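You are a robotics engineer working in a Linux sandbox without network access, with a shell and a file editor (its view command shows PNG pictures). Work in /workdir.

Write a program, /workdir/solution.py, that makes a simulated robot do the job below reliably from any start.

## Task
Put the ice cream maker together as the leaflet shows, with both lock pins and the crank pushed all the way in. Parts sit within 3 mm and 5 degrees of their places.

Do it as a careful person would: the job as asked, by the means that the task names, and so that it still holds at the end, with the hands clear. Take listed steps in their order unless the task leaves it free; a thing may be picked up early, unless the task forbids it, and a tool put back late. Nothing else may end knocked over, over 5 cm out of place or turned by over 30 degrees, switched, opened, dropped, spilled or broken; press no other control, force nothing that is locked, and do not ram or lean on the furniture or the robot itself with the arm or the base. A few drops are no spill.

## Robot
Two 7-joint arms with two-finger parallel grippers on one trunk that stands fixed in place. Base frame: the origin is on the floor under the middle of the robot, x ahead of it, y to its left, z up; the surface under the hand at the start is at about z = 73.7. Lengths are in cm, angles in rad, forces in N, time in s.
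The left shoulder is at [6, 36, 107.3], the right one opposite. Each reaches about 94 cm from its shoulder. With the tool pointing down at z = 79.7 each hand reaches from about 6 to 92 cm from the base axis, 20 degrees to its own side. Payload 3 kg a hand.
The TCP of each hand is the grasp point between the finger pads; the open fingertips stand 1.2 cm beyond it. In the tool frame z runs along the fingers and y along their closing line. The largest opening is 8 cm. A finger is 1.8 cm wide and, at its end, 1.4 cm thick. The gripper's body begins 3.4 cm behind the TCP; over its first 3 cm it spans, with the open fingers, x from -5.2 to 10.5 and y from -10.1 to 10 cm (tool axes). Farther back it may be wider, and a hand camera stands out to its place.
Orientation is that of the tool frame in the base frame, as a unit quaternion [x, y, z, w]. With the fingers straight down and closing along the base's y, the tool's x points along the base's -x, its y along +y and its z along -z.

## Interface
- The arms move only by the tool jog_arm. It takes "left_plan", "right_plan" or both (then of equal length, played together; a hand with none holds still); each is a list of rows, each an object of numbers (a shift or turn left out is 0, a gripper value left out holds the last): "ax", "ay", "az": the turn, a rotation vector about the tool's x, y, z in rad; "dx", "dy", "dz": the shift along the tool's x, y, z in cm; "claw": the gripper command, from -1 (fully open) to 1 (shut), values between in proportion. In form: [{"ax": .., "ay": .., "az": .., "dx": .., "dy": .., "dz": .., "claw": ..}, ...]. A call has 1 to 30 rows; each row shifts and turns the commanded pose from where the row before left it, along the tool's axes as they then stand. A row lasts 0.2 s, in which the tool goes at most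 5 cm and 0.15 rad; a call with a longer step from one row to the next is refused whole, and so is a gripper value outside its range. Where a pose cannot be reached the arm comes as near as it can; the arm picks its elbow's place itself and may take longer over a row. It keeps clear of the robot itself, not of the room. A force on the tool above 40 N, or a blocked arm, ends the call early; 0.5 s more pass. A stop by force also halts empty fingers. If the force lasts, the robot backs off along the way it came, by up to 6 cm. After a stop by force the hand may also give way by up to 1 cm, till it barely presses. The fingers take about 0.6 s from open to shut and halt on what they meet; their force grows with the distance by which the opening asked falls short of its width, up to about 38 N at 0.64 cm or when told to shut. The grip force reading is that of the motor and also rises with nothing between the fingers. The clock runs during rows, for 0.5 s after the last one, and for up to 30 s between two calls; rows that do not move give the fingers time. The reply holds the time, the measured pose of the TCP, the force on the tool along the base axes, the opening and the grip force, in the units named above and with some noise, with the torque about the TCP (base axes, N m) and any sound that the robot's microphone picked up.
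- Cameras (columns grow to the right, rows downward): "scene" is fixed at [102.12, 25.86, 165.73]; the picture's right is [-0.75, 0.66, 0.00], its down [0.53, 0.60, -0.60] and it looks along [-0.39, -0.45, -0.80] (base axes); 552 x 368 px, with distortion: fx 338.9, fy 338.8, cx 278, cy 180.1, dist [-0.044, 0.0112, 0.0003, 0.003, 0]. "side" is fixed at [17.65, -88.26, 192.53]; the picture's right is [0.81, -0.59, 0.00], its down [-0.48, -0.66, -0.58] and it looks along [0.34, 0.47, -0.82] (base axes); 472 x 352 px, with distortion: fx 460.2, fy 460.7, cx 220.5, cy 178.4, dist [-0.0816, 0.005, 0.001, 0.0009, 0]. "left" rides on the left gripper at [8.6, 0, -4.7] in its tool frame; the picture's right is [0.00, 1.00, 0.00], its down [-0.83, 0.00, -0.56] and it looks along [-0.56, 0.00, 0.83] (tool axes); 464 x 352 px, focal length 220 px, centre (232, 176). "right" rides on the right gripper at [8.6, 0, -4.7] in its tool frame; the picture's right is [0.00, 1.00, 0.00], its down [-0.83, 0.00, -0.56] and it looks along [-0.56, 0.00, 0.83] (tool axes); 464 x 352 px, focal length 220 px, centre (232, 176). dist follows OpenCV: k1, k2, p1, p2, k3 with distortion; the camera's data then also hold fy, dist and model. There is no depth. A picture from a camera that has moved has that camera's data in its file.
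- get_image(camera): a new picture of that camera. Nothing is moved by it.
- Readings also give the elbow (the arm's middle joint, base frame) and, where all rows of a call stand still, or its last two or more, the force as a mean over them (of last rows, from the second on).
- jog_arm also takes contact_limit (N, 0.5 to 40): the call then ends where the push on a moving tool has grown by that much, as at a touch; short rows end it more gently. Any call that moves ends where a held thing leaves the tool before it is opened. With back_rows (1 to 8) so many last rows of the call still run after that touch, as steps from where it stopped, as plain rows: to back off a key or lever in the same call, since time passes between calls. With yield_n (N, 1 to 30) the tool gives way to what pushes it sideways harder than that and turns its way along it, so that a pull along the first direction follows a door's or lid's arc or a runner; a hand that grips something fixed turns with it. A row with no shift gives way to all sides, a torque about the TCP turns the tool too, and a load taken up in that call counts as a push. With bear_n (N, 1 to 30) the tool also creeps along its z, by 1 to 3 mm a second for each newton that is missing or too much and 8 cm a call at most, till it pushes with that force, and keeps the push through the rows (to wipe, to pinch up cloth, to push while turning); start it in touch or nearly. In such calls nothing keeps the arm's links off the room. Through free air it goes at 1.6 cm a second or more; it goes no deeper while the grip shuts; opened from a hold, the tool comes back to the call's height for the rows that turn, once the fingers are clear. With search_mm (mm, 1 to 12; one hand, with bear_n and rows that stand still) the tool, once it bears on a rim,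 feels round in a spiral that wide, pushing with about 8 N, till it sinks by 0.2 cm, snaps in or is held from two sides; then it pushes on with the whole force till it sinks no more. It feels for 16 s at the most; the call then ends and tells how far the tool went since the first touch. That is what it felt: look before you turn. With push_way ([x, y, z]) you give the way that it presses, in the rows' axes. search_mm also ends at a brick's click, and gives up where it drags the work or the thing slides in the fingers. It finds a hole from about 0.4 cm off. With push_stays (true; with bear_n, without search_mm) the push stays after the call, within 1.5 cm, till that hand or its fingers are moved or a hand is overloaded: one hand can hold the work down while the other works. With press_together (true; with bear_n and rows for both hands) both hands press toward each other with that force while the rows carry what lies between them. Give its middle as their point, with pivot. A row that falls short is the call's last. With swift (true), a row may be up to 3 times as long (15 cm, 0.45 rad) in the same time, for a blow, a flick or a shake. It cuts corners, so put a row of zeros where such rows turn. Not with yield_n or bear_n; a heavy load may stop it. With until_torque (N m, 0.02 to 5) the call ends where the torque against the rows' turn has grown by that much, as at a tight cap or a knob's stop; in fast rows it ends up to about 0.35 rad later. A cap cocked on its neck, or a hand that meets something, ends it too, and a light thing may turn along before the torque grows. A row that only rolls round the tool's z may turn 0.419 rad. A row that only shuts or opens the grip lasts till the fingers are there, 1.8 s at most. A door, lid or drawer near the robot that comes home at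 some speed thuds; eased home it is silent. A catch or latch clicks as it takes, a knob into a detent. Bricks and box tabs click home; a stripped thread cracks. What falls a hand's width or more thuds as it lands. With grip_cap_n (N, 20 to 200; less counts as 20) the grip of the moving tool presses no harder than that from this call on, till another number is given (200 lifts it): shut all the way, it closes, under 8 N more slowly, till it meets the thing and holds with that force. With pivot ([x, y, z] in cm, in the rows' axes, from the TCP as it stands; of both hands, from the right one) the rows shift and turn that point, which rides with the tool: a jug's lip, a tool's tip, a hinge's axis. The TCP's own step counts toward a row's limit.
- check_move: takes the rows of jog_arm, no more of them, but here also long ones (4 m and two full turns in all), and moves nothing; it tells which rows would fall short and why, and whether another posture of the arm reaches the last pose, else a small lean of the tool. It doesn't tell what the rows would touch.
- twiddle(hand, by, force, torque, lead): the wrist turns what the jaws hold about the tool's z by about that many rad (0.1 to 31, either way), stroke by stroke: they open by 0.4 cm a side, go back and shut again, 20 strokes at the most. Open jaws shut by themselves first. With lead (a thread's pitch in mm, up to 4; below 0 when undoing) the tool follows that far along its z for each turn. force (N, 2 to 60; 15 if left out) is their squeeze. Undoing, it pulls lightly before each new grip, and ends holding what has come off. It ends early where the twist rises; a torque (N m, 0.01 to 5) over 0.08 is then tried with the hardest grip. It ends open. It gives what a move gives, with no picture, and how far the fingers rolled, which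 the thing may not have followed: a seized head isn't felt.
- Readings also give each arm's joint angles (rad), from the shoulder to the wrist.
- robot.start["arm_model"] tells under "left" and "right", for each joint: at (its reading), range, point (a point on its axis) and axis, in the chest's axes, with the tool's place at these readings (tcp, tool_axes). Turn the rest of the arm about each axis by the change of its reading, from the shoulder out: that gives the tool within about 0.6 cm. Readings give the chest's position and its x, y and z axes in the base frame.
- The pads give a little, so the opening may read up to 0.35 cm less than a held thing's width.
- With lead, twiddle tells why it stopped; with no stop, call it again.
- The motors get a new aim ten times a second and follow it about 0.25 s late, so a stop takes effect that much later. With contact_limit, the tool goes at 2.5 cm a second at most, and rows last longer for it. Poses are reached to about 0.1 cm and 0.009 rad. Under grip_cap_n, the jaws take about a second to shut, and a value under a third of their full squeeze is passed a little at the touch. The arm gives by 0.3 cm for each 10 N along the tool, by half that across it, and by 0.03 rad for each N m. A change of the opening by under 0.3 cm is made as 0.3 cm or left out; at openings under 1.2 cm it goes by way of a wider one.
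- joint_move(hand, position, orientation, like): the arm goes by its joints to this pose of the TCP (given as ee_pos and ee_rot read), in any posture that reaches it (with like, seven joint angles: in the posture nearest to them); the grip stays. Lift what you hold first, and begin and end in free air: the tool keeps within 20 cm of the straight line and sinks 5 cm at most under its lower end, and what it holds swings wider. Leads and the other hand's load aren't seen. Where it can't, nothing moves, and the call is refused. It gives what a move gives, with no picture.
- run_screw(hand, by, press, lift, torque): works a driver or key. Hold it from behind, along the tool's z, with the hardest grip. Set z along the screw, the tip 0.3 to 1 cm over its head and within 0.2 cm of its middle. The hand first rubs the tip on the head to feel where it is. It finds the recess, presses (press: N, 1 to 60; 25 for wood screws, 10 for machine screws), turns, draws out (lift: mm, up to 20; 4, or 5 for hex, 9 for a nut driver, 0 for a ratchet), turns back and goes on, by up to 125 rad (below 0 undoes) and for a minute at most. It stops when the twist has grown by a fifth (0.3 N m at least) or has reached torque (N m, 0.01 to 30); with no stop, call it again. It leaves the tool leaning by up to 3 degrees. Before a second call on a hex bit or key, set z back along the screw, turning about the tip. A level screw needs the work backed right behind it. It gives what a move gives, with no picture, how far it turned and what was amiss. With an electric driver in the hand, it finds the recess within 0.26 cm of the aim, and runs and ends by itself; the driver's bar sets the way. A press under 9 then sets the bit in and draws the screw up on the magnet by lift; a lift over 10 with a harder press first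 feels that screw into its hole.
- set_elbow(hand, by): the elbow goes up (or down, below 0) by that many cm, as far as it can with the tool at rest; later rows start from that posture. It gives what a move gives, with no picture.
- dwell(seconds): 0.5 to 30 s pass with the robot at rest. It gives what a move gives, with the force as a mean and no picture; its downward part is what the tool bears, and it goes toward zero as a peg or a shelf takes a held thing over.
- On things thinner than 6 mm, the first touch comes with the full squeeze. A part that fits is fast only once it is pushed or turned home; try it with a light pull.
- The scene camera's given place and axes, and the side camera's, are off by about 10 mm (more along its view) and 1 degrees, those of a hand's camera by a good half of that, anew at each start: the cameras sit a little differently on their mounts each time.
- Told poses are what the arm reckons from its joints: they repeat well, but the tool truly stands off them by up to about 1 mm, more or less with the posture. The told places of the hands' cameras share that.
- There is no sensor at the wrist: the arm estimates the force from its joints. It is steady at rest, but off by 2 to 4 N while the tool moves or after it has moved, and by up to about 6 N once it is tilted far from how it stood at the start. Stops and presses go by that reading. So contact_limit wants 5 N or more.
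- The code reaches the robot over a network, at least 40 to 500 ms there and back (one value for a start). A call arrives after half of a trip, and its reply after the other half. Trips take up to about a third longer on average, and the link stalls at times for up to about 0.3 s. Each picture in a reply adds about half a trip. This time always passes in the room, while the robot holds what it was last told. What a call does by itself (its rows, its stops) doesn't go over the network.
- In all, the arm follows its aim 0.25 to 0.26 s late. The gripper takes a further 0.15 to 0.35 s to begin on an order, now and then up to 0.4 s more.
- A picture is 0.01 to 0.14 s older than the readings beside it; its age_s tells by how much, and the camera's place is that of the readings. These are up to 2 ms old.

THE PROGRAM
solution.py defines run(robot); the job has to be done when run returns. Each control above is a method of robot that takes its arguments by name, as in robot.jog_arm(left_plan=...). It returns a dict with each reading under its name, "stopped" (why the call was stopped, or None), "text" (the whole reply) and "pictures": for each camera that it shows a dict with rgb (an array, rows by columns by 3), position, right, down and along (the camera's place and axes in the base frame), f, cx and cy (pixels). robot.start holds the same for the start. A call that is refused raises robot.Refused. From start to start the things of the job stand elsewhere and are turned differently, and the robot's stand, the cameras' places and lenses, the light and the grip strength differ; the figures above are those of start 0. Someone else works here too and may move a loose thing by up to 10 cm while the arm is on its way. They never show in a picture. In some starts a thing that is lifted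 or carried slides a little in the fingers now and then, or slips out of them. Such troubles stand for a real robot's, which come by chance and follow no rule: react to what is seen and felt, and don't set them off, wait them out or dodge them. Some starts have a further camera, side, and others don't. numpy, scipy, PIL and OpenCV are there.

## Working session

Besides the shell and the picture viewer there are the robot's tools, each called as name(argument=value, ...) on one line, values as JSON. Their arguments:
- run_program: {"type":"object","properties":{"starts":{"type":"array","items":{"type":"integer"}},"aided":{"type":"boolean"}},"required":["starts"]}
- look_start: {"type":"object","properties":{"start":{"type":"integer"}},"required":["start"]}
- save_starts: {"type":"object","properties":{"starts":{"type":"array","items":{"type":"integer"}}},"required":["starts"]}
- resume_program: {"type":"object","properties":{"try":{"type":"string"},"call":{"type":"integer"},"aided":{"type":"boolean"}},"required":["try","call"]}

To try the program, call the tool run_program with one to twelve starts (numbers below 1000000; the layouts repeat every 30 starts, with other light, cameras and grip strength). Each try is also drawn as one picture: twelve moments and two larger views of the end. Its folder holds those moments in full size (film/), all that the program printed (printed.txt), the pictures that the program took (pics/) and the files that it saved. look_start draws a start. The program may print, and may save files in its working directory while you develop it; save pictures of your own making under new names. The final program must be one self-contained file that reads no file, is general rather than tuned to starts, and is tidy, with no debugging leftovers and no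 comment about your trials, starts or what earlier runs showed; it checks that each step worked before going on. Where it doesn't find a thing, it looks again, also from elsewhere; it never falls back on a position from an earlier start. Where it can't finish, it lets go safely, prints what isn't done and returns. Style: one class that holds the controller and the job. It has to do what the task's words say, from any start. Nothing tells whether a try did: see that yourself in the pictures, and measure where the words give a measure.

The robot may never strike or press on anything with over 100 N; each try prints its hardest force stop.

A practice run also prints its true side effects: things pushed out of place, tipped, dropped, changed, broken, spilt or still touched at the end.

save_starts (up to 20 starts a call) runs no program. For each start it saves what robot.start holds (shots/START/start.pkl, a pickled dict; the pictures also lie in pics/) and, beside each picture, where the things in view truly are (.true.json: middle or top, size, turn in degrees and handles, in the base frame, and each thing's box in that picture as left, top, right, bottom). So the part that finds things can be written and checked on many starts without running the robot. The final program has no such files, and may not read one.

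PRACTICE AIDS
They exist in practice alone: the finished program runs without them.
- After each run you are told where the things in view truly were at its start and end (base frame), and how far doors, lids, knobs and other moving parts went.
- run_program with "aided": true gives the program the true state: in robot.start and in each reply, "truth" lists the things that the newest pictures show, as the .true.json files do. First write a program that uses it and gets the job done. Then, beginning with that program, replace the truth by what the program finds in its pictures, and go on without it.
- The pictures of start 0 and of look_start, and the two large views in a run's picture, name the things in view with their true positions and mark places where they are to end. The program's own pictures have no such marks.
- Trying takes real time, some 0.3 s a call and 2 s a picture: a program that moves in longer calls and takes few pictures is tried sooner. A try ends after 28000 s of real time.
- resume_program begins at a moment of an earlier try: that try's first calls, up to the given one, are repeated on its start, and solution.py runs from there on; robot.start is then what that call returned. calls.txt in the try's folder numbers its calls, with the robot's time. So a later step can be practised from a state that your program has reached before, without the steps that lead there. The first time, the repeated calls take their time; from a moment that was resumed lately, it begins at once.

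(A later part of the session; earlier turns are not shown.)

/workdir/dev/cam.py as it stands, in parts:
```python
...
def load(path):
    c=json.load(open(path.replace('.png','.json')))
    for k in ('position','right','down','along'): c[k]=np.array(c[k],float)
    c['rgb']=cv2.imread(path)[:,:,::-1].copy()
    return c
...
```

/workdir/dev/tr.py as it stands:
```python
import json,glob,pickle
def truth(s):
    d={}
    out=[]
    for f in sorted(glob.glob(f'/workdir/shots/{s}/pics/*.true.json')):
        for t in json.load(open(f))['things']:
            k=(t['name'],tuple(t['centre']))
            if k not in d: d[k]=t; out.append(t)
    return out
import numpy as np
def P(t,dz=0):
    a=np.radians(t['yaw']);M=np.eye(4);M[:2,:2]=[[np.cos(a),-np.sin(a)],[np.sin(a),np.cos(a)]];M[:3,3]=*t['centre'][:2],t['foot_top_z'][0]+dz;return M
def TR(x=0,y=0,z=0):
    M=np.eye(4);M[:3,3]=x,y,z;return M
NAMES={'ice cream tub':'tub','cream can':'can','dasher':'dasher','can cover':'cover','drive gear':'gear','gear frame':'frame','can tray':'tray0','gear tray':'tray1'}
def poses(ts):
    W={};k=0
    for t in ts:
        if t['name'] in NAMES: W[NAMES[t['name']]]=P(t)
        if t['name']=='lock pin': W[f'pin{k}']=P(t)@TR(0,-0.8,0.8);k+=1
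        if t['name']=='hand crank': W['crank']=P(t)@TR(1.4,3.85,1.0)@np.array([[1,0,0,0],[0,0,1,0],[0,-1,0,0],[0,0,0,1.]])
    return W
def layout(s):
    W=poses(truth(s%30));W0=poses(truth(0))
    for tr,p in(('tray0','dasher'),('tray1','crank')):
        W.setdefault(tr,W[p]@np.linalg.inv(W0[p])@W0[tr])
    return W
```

View /workdir/tmp/a.png

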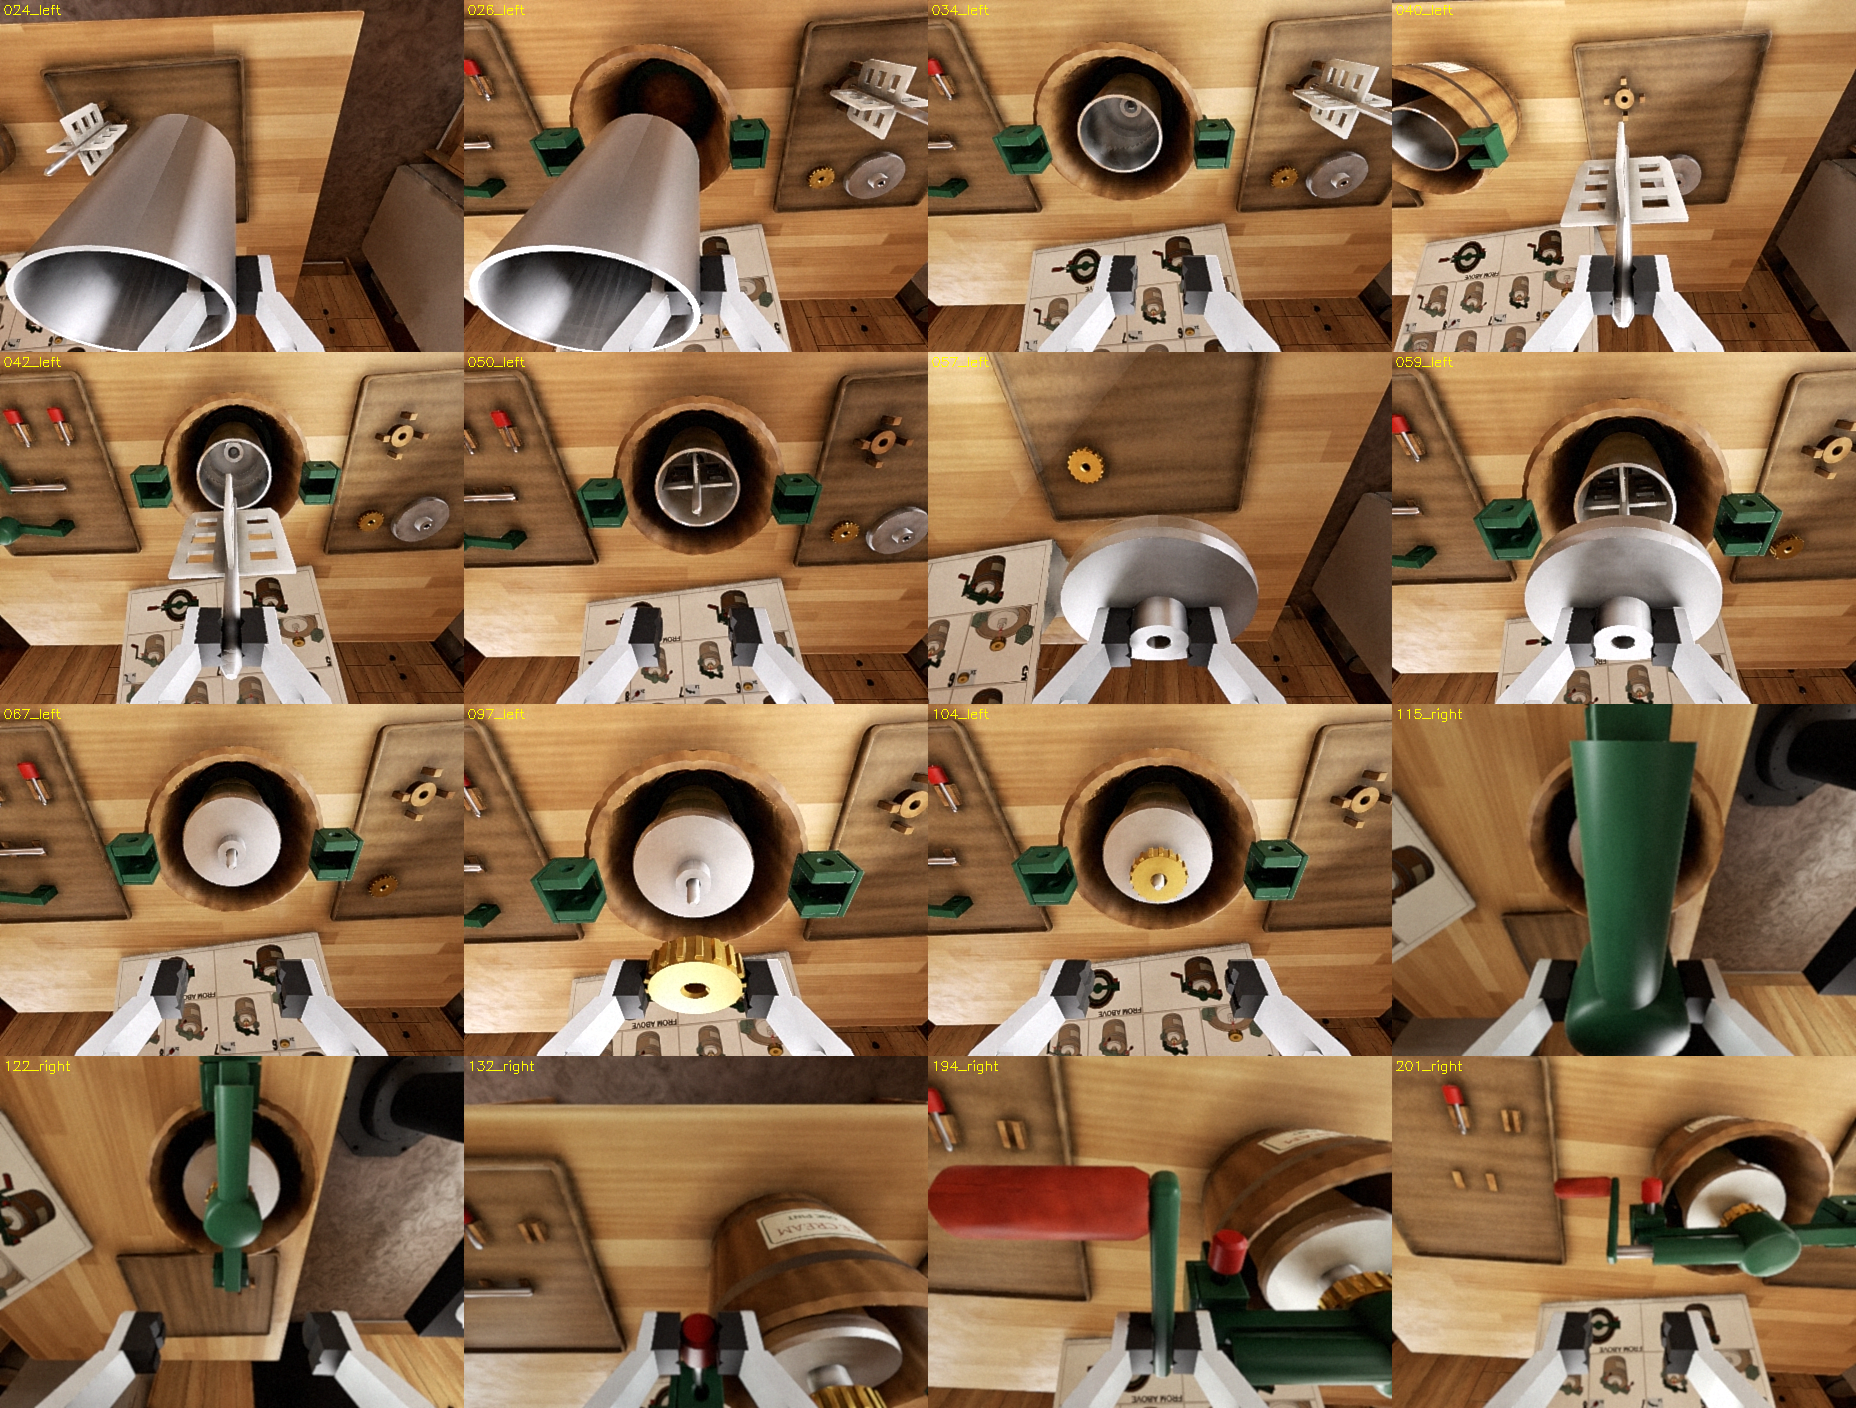

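View /workdir/tmp/b.png

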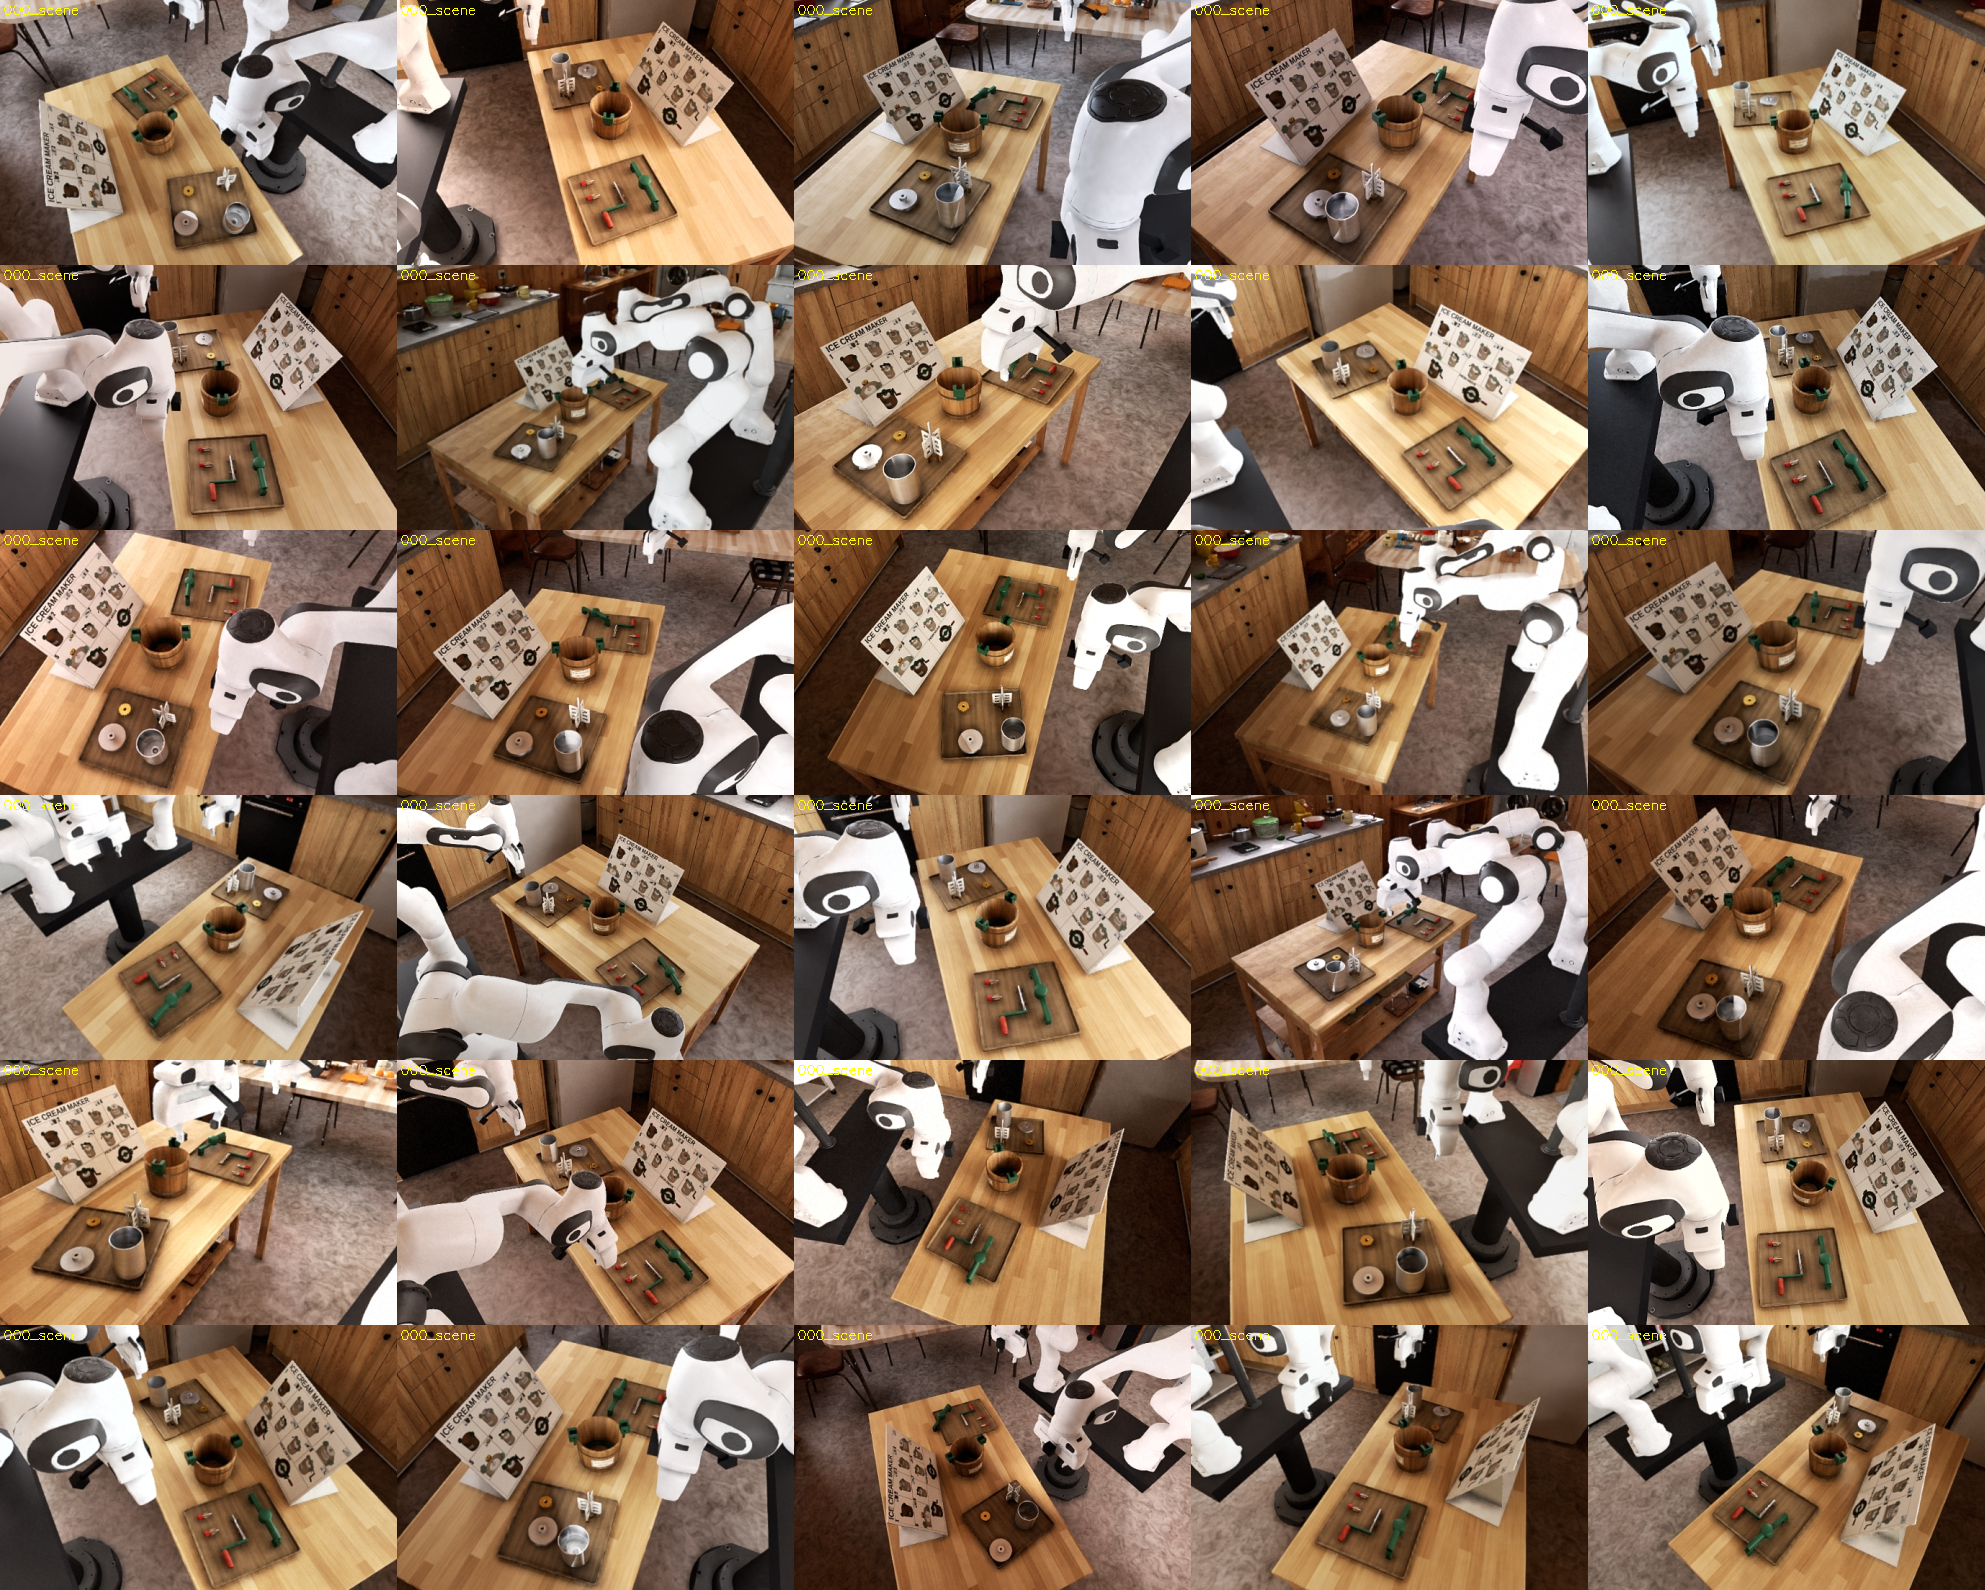

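```bash
cd /workdir && cat > tmp/l.py <<'E'
import sys; sys.path.insert(0,'dev')
from tr import *
np.set_printoptions(suppress=True,precision=1,linewidth=200)
print([ (t['name']) for t in truth(0)])
print([t for t in truth(3) if 'leaf' in t['name']])
for s in range(30):
    W=layout(s); L=[t for t in truth(s) if 'leaf' in t['name']]
    out=f"{s:2d} tub {W['tub'][:3,3]} t0 {W['tray0'][:2,3]} t1 {W['tray1'][:2,3]}"
    if L:
        l=L[0]; M=np.linalg.inv(P(l)); h=np.array(l['size'][:2])/2
        d={k:np.linalg.norm(np.maximum(np.abs((M@W[k])[:2,3])-h,0)) for k in W if k in('tub','gear','cover','frame')}
        c=np.array([(P(l)@[a*h[0],b*h[1],0,1])[:2] for a in(-1,1) for b in(-1,1)])
        out+=f" leaf {l['centre']} minx {c[c[:,0].argmin()]} "+' '.join(f'{k}:{v:.0f}' for k,v in d.items())
    print(out)
E
python3 tmp/l.py; python3 - <<'E'
import pickle
d=pickle.load(open('/workdir/shots/0/start.pkl','rb'))
print({k:v for k,v in d.items() if k not in('pictures',)})
print({k:(v if k!='rgb' else v.shape) for k,v in d['pictures']['left'].items()})
E
grep -h -i -A6 "check" runs/00[45]*/printed.txt | head -40
```

```text
['ice cream tub', 'cream can', 'dasher', 'can cover', 'drive gear', 'gear frame', 'lock pin', 'lock pin', 'hand crank', 'can tray', 'gear tray']
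[]
 0 tub [ 75.4 -29.1  73.7] t0 [77.7  6.2] t1 [ 62.1 -55.6]
 1 tub [81.3 16.5 74.6] t0 [69.8 42.8] t1 [ 82.7 -15.2]
 2 tub [ 76.1 -14.1  74.5] t0 [81.2 12.2] t1 [ 64.  -44.3]
 3 tub [ 79.1 -10.1  74.3] t0 [83.9 21.7] t1 [ 70.8 -37.6]
 4 tub [81.5 12.7 74.5] t0 [79.  42.4] t1 [ 76.8 -17.1]
 5 tub [70.5 29.1 74.7] t0 [59.2 60.9] t1 [74.3  0.1]
 6 tub [76.8 13.8 73.8] t0 [72.  43.6] t1 [ 75.  -19.9]
 7 tub [79.8 14.1 73.7] t0 [75.4 43.4] t1 [ 73.4 -17.9]
 8 tub [76.9 20.2 73.8] t0 [69.9 50.6] t1 [ 74.9 -11.7]
 9 tub [78.   4.8 73.6] t0 [78.5 33.8] t1 [ 76.6 -27.2]
10 tub [79.3 14.1 74.4] t0 [74.4 44.9] t1 [ 73.8 -19.5]
11 tub [77.6 18.4 73.7] t0 [69.7 48.5] t1 [ 76.7 -11.7]
12 tub [78.7  9.9 73.5] t0 [73.4 40.5] t1 [ 77.4 -23. ]
13 tub [79.6 -0.3 74.1] t0 [78.3 32.3] t1 [ 75.8 -31.6]
14 tub [82.9  0.3 73. ] t0 [77.6 29.3] t1 [ 71.4 -34.5]
15 tub [80.6  0.2 73.1] t0 [71.7 32.9] t1 [ 78.4 -29.1]
16 tub [77.  17.7 74.6] t0 [64.  47.8] t1 [ 74.9 -13.9]
17 tub [81.4  8.  74.5] t0 [73.1 41.2] t1 [ 83.8 -21.5]
18 tub [78.3 28.2 73.8] t0 [68.3 56.5] t1 [75.5 -4.2]
19 tub [77.7 14.2 74.7] t0 [70.9 48. ] t1 [ 73.3 -15.9]
20 tub [83.5 16.2 73.7] t0 [73. 47.] t1 [ 82.7 -12.9]
21 tub [78.8 -3.3 73.7] t0 [83.6 28.4] t1 [ 73.7 -36.7]
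22 tub [ 78.1 -10.3  73.1] t0 [81.4 21.9] t1 [ 70.5 -39.1]
23 tub [75.8 15.5 74.7] t0 [64.9 46.4] t1 [ 76.6 -12.3]
24 tub [81.3  7.4 73.5] t0 [78.6 38.9] t1 [ 72.5 -22. ]
25 tub [ 73.5 -18.7  73.3] t0 [80.9 15.6] t1 [ 67.7 -42.5]
26 tub [75.6 -9.5 73.3] t0 [79.  19.6] t1 [ 67.8 -37. ]
27 tub [ 80.6 -10.3  74.8] t0 [81.9 22.8] t1 [ 66.8 -36.9]
28 tub [76.8  0.4 73.2] t0 [72.2 30.7] t1 [ 77.2 -32.4]
29 tub [76.3  3.5 74.8] t0 [71.2 34.2] t1 [ 71.7 -28.7]
{'stopped': None, 'text': 'clock: 0.0\nleft_ee_pos: [67.18, 3.89, 105.71]\nleft_ee_rot: [0.0, 1.0, 0.0, 0.0]\nleft_wrist_force: [0.0, 0.0, 0.0]\nleft_ft_torque: [0.0, 0.0, 0.0]\nleft_grip_width: 8.0\nleft_grip_force: 0.0\nleft_joint angles: [0.499, 0.459, -0.019, 1.466, 0.009, 1.216, 0.476]\nleft_elbow: [24.89, 25.89, 132.0]\nright_ee_pos: [46.35, -45.29, 113.28]\nright_ee_rot: [0.001, 1.0, 0.001, -0.001]\nright_wrist_force: [0.0, 0.0, 0.0]\nright_ft_torque: [0.0, 0.0, 0.0]\nright_grip_width: 8.0\nright_grip_force: 0.0\nright_joint angles: [-0.213, -0.449, -0.012, 2.367, -0.005, 1.223, -0.22]\nright_elbow: [-0.09, -34.8, 139.41]\nchest position: [-0.01, -0.01, 107.3]\nchest axes: [[1.0, 0.0, 0.0], [0.0, 1.0, 0.0], [0.0, 0.0, 1.0]]', 'clock': 0.0, 'left_ee_pos': [67.18, 3.89, 105.71], 'left_ee_rot': [0.0, 1.0, 0.0, 0.0], 'left_wrist_force': [0.0, 0.0, 0.0], 'left_ft_torque': [0.0, 0.0, 0.0], 'left_grip_width': 8.0, 'left_grip_force': 0.0, 'left_joint angles': [0.499, 0.459, -0.019, 1.466, 0.009, 1.216, 0.476], 'left_elbow': [24.89, 25.89, 132.0], 'right_ee_pos': [46.35, -45.29, 113.28], 'right_ee_rot': [0.001, 1.0, 0.001, -0.001], 'right_wrist_force': [0.0, 0.0, 0.0], 'right_ft_torque': [0.0, 0.0, 0.0], 'right_grip_width': 8.0, 'right_grip_force': 0.0, 'right_joint angles': [-0.213, -0.449, -0.012, 2.367, -0.005, 1.223, -0.22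], 'right_elbow': [-0.09, -34.8, 139.41], 'chest position': [-0.01, -0.01, 107.3], 'chest axes': [[1.0, 0.0, 0.0], [0.0, 1.0, 0.0], [0.0, 0.0, 1.0]], 'arm_model': {'left': {'at': [0.49829, 0.4592, -0.01885, 1.46555, 0.0096, 1.21667, 0.47735], 'range': [[-2.86234, 2.86234], [-1.72788, 1.72788], [-2.86234, 2.86234], [0.10472, 3.03687], [-2.86234, 2.86234], [-0.57596, 3.12414], [-3.64774, 2.07694]], 'point': [[6.0, 36.0, 0.0], [6.0, 36.0, 0.0], [18.3, 29.31, 28.33], [24.87, 25.91, 24.67], [59.35, 7.95, 19.11], [59.35, 7.95, 19.11], [67.17, 3.89, 8.41]], 'axis': [[0.0, 0.0, -1.0], [0.478, 0.8784, 0.0], [-0.3893, 0.2118, -0.8964], [0.463, 0.8863, 0.0084], [-0.8328, 0.4318, 0.3464], [0.4601, 0.8879, -0.0006], [-0.0001, 0.0008, 1.0]], 'slides': [False, False, False, False, False, False, False], 'tcp': [67.17, 3.88, -1.59], 'tool_axes': [[-1.0, 0.0008, -0.0001], [0.0008, 1.0, -0.0008], [0.0001, -0.0008, -1.0]]}, 'right': {'at': [-0.21241, -0.44838, -0.01222, 2.36736, -0.00471, 1.22417, -0.22061], 'range': [[-2.86234, 2.86234], [-1.72788, 1.72788], [-2.86234, 2.86234], [0.10472, 3.03687], [-2.86234, 2.86234], [-0.57596, 3.12414], [-3.64774, 2.07694]], 'point': [[6.0, -36.0, 0.0], [6.0, -36.0, 0.0], [-7.39, -33.11, 28.48], [-0.14, -34.78, 32.05], [37.81, -43.37, 26.7], [37.81, -43.37, 26.7], [46.38, -45.29, 15.99]], 'axis': [[0.0, 0.0, 1.0], [0.2107, 0.9775, 0.0], [-0.4238, 0.0914, 0.9012], [0.2215, 0.9752, 0.0053], [0.917, -0.2064, -0.3412], [0.2199, 0.9755, 0.0009], [-0.0013, 0.0012, -1.0]], 'slides': [False, False, False, False, False, False, False], 'tcp': [46.36, -45.28, 5.99], 'tool_axes': [[-1.0, 0.0011, 0.0013], [0.0011, 1.0, 0.0012], [-0.0013, 0.0012, -1.0]]}}}
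{'position': array([ 58.54,   3.9 , 110.47]), 'right': array([ 0.0012,  1.    , -0.0012]), 'down': array([ 8.263e-01, -3.000e-04,  5.633e-01]), 'along': array([ 0.5633, -0.0016, -0.8263]), 'f': 220.4, 'cx': 232.0, 'cy': 176.0, 'age_s': 0.039, 'rgb': (352, 464, 3)}
```

```bash
mkdir -p /workdir/src && cd /workdir && cat > dev/surv.py <<'E'
import pickle
import numpy as np
from numpy.linalg import inv, norm
from scipy.spatial.transform import Rotation
np.set_printoptions(suppress=True,precision=3,linewidth=200)

def shift(x=0.0, y=0.0, z=0.0):
    pose = np.eye(4); pose[:3, 3] = x, y, z; return pose
def turn(vector):
    pose = np.eye(4); pose[:3, :3] = Rotation.from_rotvec(vector).as_matrix(); return pose
def rx(a): return turn([np.radians(a), 0, 0])
def ry(a): return turn([0, np.radians(a), 0])
def rz(a): return turn([0, 0, np.radians(a)])
def rotvec(p): return Rotation.from_matrix(p[:3, :3]).as_rotvec()
def wrap(a): return (a+180)%360-180
def heading(v): return np.degrees(np.arctan2(v[1],v[0]))
DOWN=ry(180)
SIDE={'left':1,'right':-1}
MOUNT=shift(8.6,0,-4.7)@ry(-34.28)@rz(90)
def split(hand,pose):
    z=pose[:3,2]; axis=np.cross([0,0,-1.],z); lean=axis/max(norm(axis),1e-9)*np.arctan2(norm(axis),-z[2])
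    mid=heading(pose[:2,3]-[6,36*SIDE[hand]])-45*SIDE[hand]
    return lean, mid+wrap(heading(-(turn(-lean)@pose)[:3,0])-mid)
class C:
    def __init__(s,robot): s.r=robot; s.o=robot.start; s.log=[]
    def tool(s,h):
        M=shift(*s.o[h+'_ee_pos']);M[:3,:3]=Rotation.from_quat(s.o[h+'_ee_rot']).as_matrix();return M
    def path(s,h,A,B,step=4.0):
        (la,ya),(lb,yb)=split(h,A),split(h,B)
        n=int(np.ceil(1.5*max(norm(B[:3,3]-A[:3,3])/step,(norm(lb-la)+np.radians(abs(yb-ya)))/0.14,0.5)))
        t=np.linspace(0,1,n+1)[1:]; t=t*t*(3-2*t)
        return [shift(*(A[:3,3]*(1-k)+B[:3,3]*k))@turn(la*(1-k)+lb*k)@rz(ya*(1-k)+yb*k)@DOWN for k in t]
    def rows(s,A,path):
        rows=[]
        for B in path:
            D=inv(A)@B; rows.append(dict(zip(('dx','dy','dz','ax','ay','az'),map(float,[*D[:3,3],*rotvec(D)])))); A=B
        return rows
    def move(s,h,B,step=4.8,**kw):
        A=s.tool(h); rows=s.rows(A,s.path(h,A,B,step))
        for i in range(0,len(rows),30):
            s.o=s.r.jog_arm(**{h+'_plan':rows[i:i+30]},**kw)
            if s.o['stopped']: break
        M=s.tool(h)
        extra=[l for l in s.o['text'].split('\n') if not l.startswith(('left_','right_','clock','chest','left joints allow','right joints allow'))]
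        print(h[0],'t',s.o['clock'],M[:3,3],'err',(M[:3,3]-B[:3,3]).round(2),rotvec(inv(B)@M).round(3),s.o[h+'_joint angles'],s.o['stopped'] or '',[e[:200] for e in extra] or '')
    def pic(s,h):
        o=s.r.get_image(camera=h); s.log.append(dict(hand=h,pic=o['pictures'][h],truth=o.get('truth'),width=s.o[h+'_grip_width'],tool=s.tool(h)))
def view(target,yaw,slant,dist,roll=0):
    return shift(*target)@rz(yaw)@ry(180-slant)@rz(90+roll)@shift(z=-dist)@inv(MOUNT)
def run(robot):
    c=C(robot)
    park=lambda h: shift(38,42*SIDE[h],112)@DOWN
    for h in SIDE:
        A=c.tool(h)
        c.move(h,park(h))
    for h,s in SIDE.items():
        for (x,y),yaw,sl,d,roll in (((70,28),0,32,48,0),((72,32),-75,42,50,-10),((68,32),-40,15,42,-70),((66,30),-10,8,40,0),((70,30),55,40,48,10),((76,8),-20,38,48,-20),((74,22),-10,52,46,15)):
            c.move(h,view((x,y*s,74),yaw*s,sl,d,roll*-s)); c.pic(h)
        c.move(h,park(h))
    pickle.dump(c.log,open('log.pkl','wb'))
E
cat > tmp/t.py <<'E'
import sys; sys.path.insert(0,'dev')
from surv import *
print(MOUNT)
for (x,y),yaw,sl,d,roll in (((70,28),0,32,48,0),((72,32),-75,42,50,-10),((68,32),-40,15,42,-70),((66,30),-10,8,40,0),((70,30),55,40,48,10),((76,8),-20,38,48,-20),((74,22),-10,52,46,15)):
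    T=view((x,y,74),yaw,sl,d,-roll); l,ya=split('left',T); print(T[:3,3],np.degrees(l).round(),round(ya),(T@MOUNT)[:3,3])
E
python3 tmp/t.py
cp dev/surv.py solution.py; cat >> solution.py <<'E'
    if abs(robot.start['left_ee_pos'][0]-67.18)<0.05:
        A=c.tool('right')
        for B in (shift(70,-20,80)@DOWN, shift(95,-20,80)@DOWN, shift(60,-30,90)@rz(-125)@DOWN):
            o=robot.check_move(right_plan=c.rows(A,[shift(z=5)@B,B])); print({k:v for k,v in o.items() if k!='truth'})
        tub=shift(60,0,92)@rz(-55)
        c.move('left',tub@shift(8.1,3.2,14.1)@rz(-90)@ry(-45)@DOWN); c.o=robot.jog_arm(left_plan=[{'claw':1}])
        G=rz(90)@ry(-20)@DOWN
        c.move('right',tub@shift(8.1,-15,14.4)@G); c.o=robot.jog_arm(right_plan=[{'claw':0.6}])
        for y in (-10,-8,-6.5,-5,-4,-3.2):
            c.move('right',tub@shift(8.1,y,14.4)@G,step=0.5,contact_limit=8)
        robot.get_image(camera='scene');robot.get_image(camera='side');robot.get_image(camera='right')
E
```

```text
[[ 0.    -0.826 -0.563  8.6  ]
 [ 1.     0.     0.     0.   ]
 [ 0.    -0.563  0.826 -4.7  ]
 [ 0.     0.     0.     1.   ]]
[ 52.97   28.    109.668] [0. 2. 0.] 0 [ 44.564  28.    114.706]
[ 64.949  55.323 107.61 ] [-6. -8. -0.] -83 [ 63.341  64.317 111.157]
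[ 59.838  33.379 106.534] [ 23. -22.   0.] -106 [ 59.673  38.987 114.569]
[ 66.062  29.989 105.589] [ 5. 26.  0.] -10 [ 60.518  30.967 113.611]
[ 56.816  12.521 106.907] [ 2. -8.  0.] 63 [ 52.303   4.726 110.77 ]
[ 55.861  13.707 107.527] [ 9. -9.  0.] -36 [ 48.23   18.107 111.825]
[ 47.887  27.776 100.341] [-12. -17.  -0.] 1 [ 38.302  28.294 102.32 ]
```

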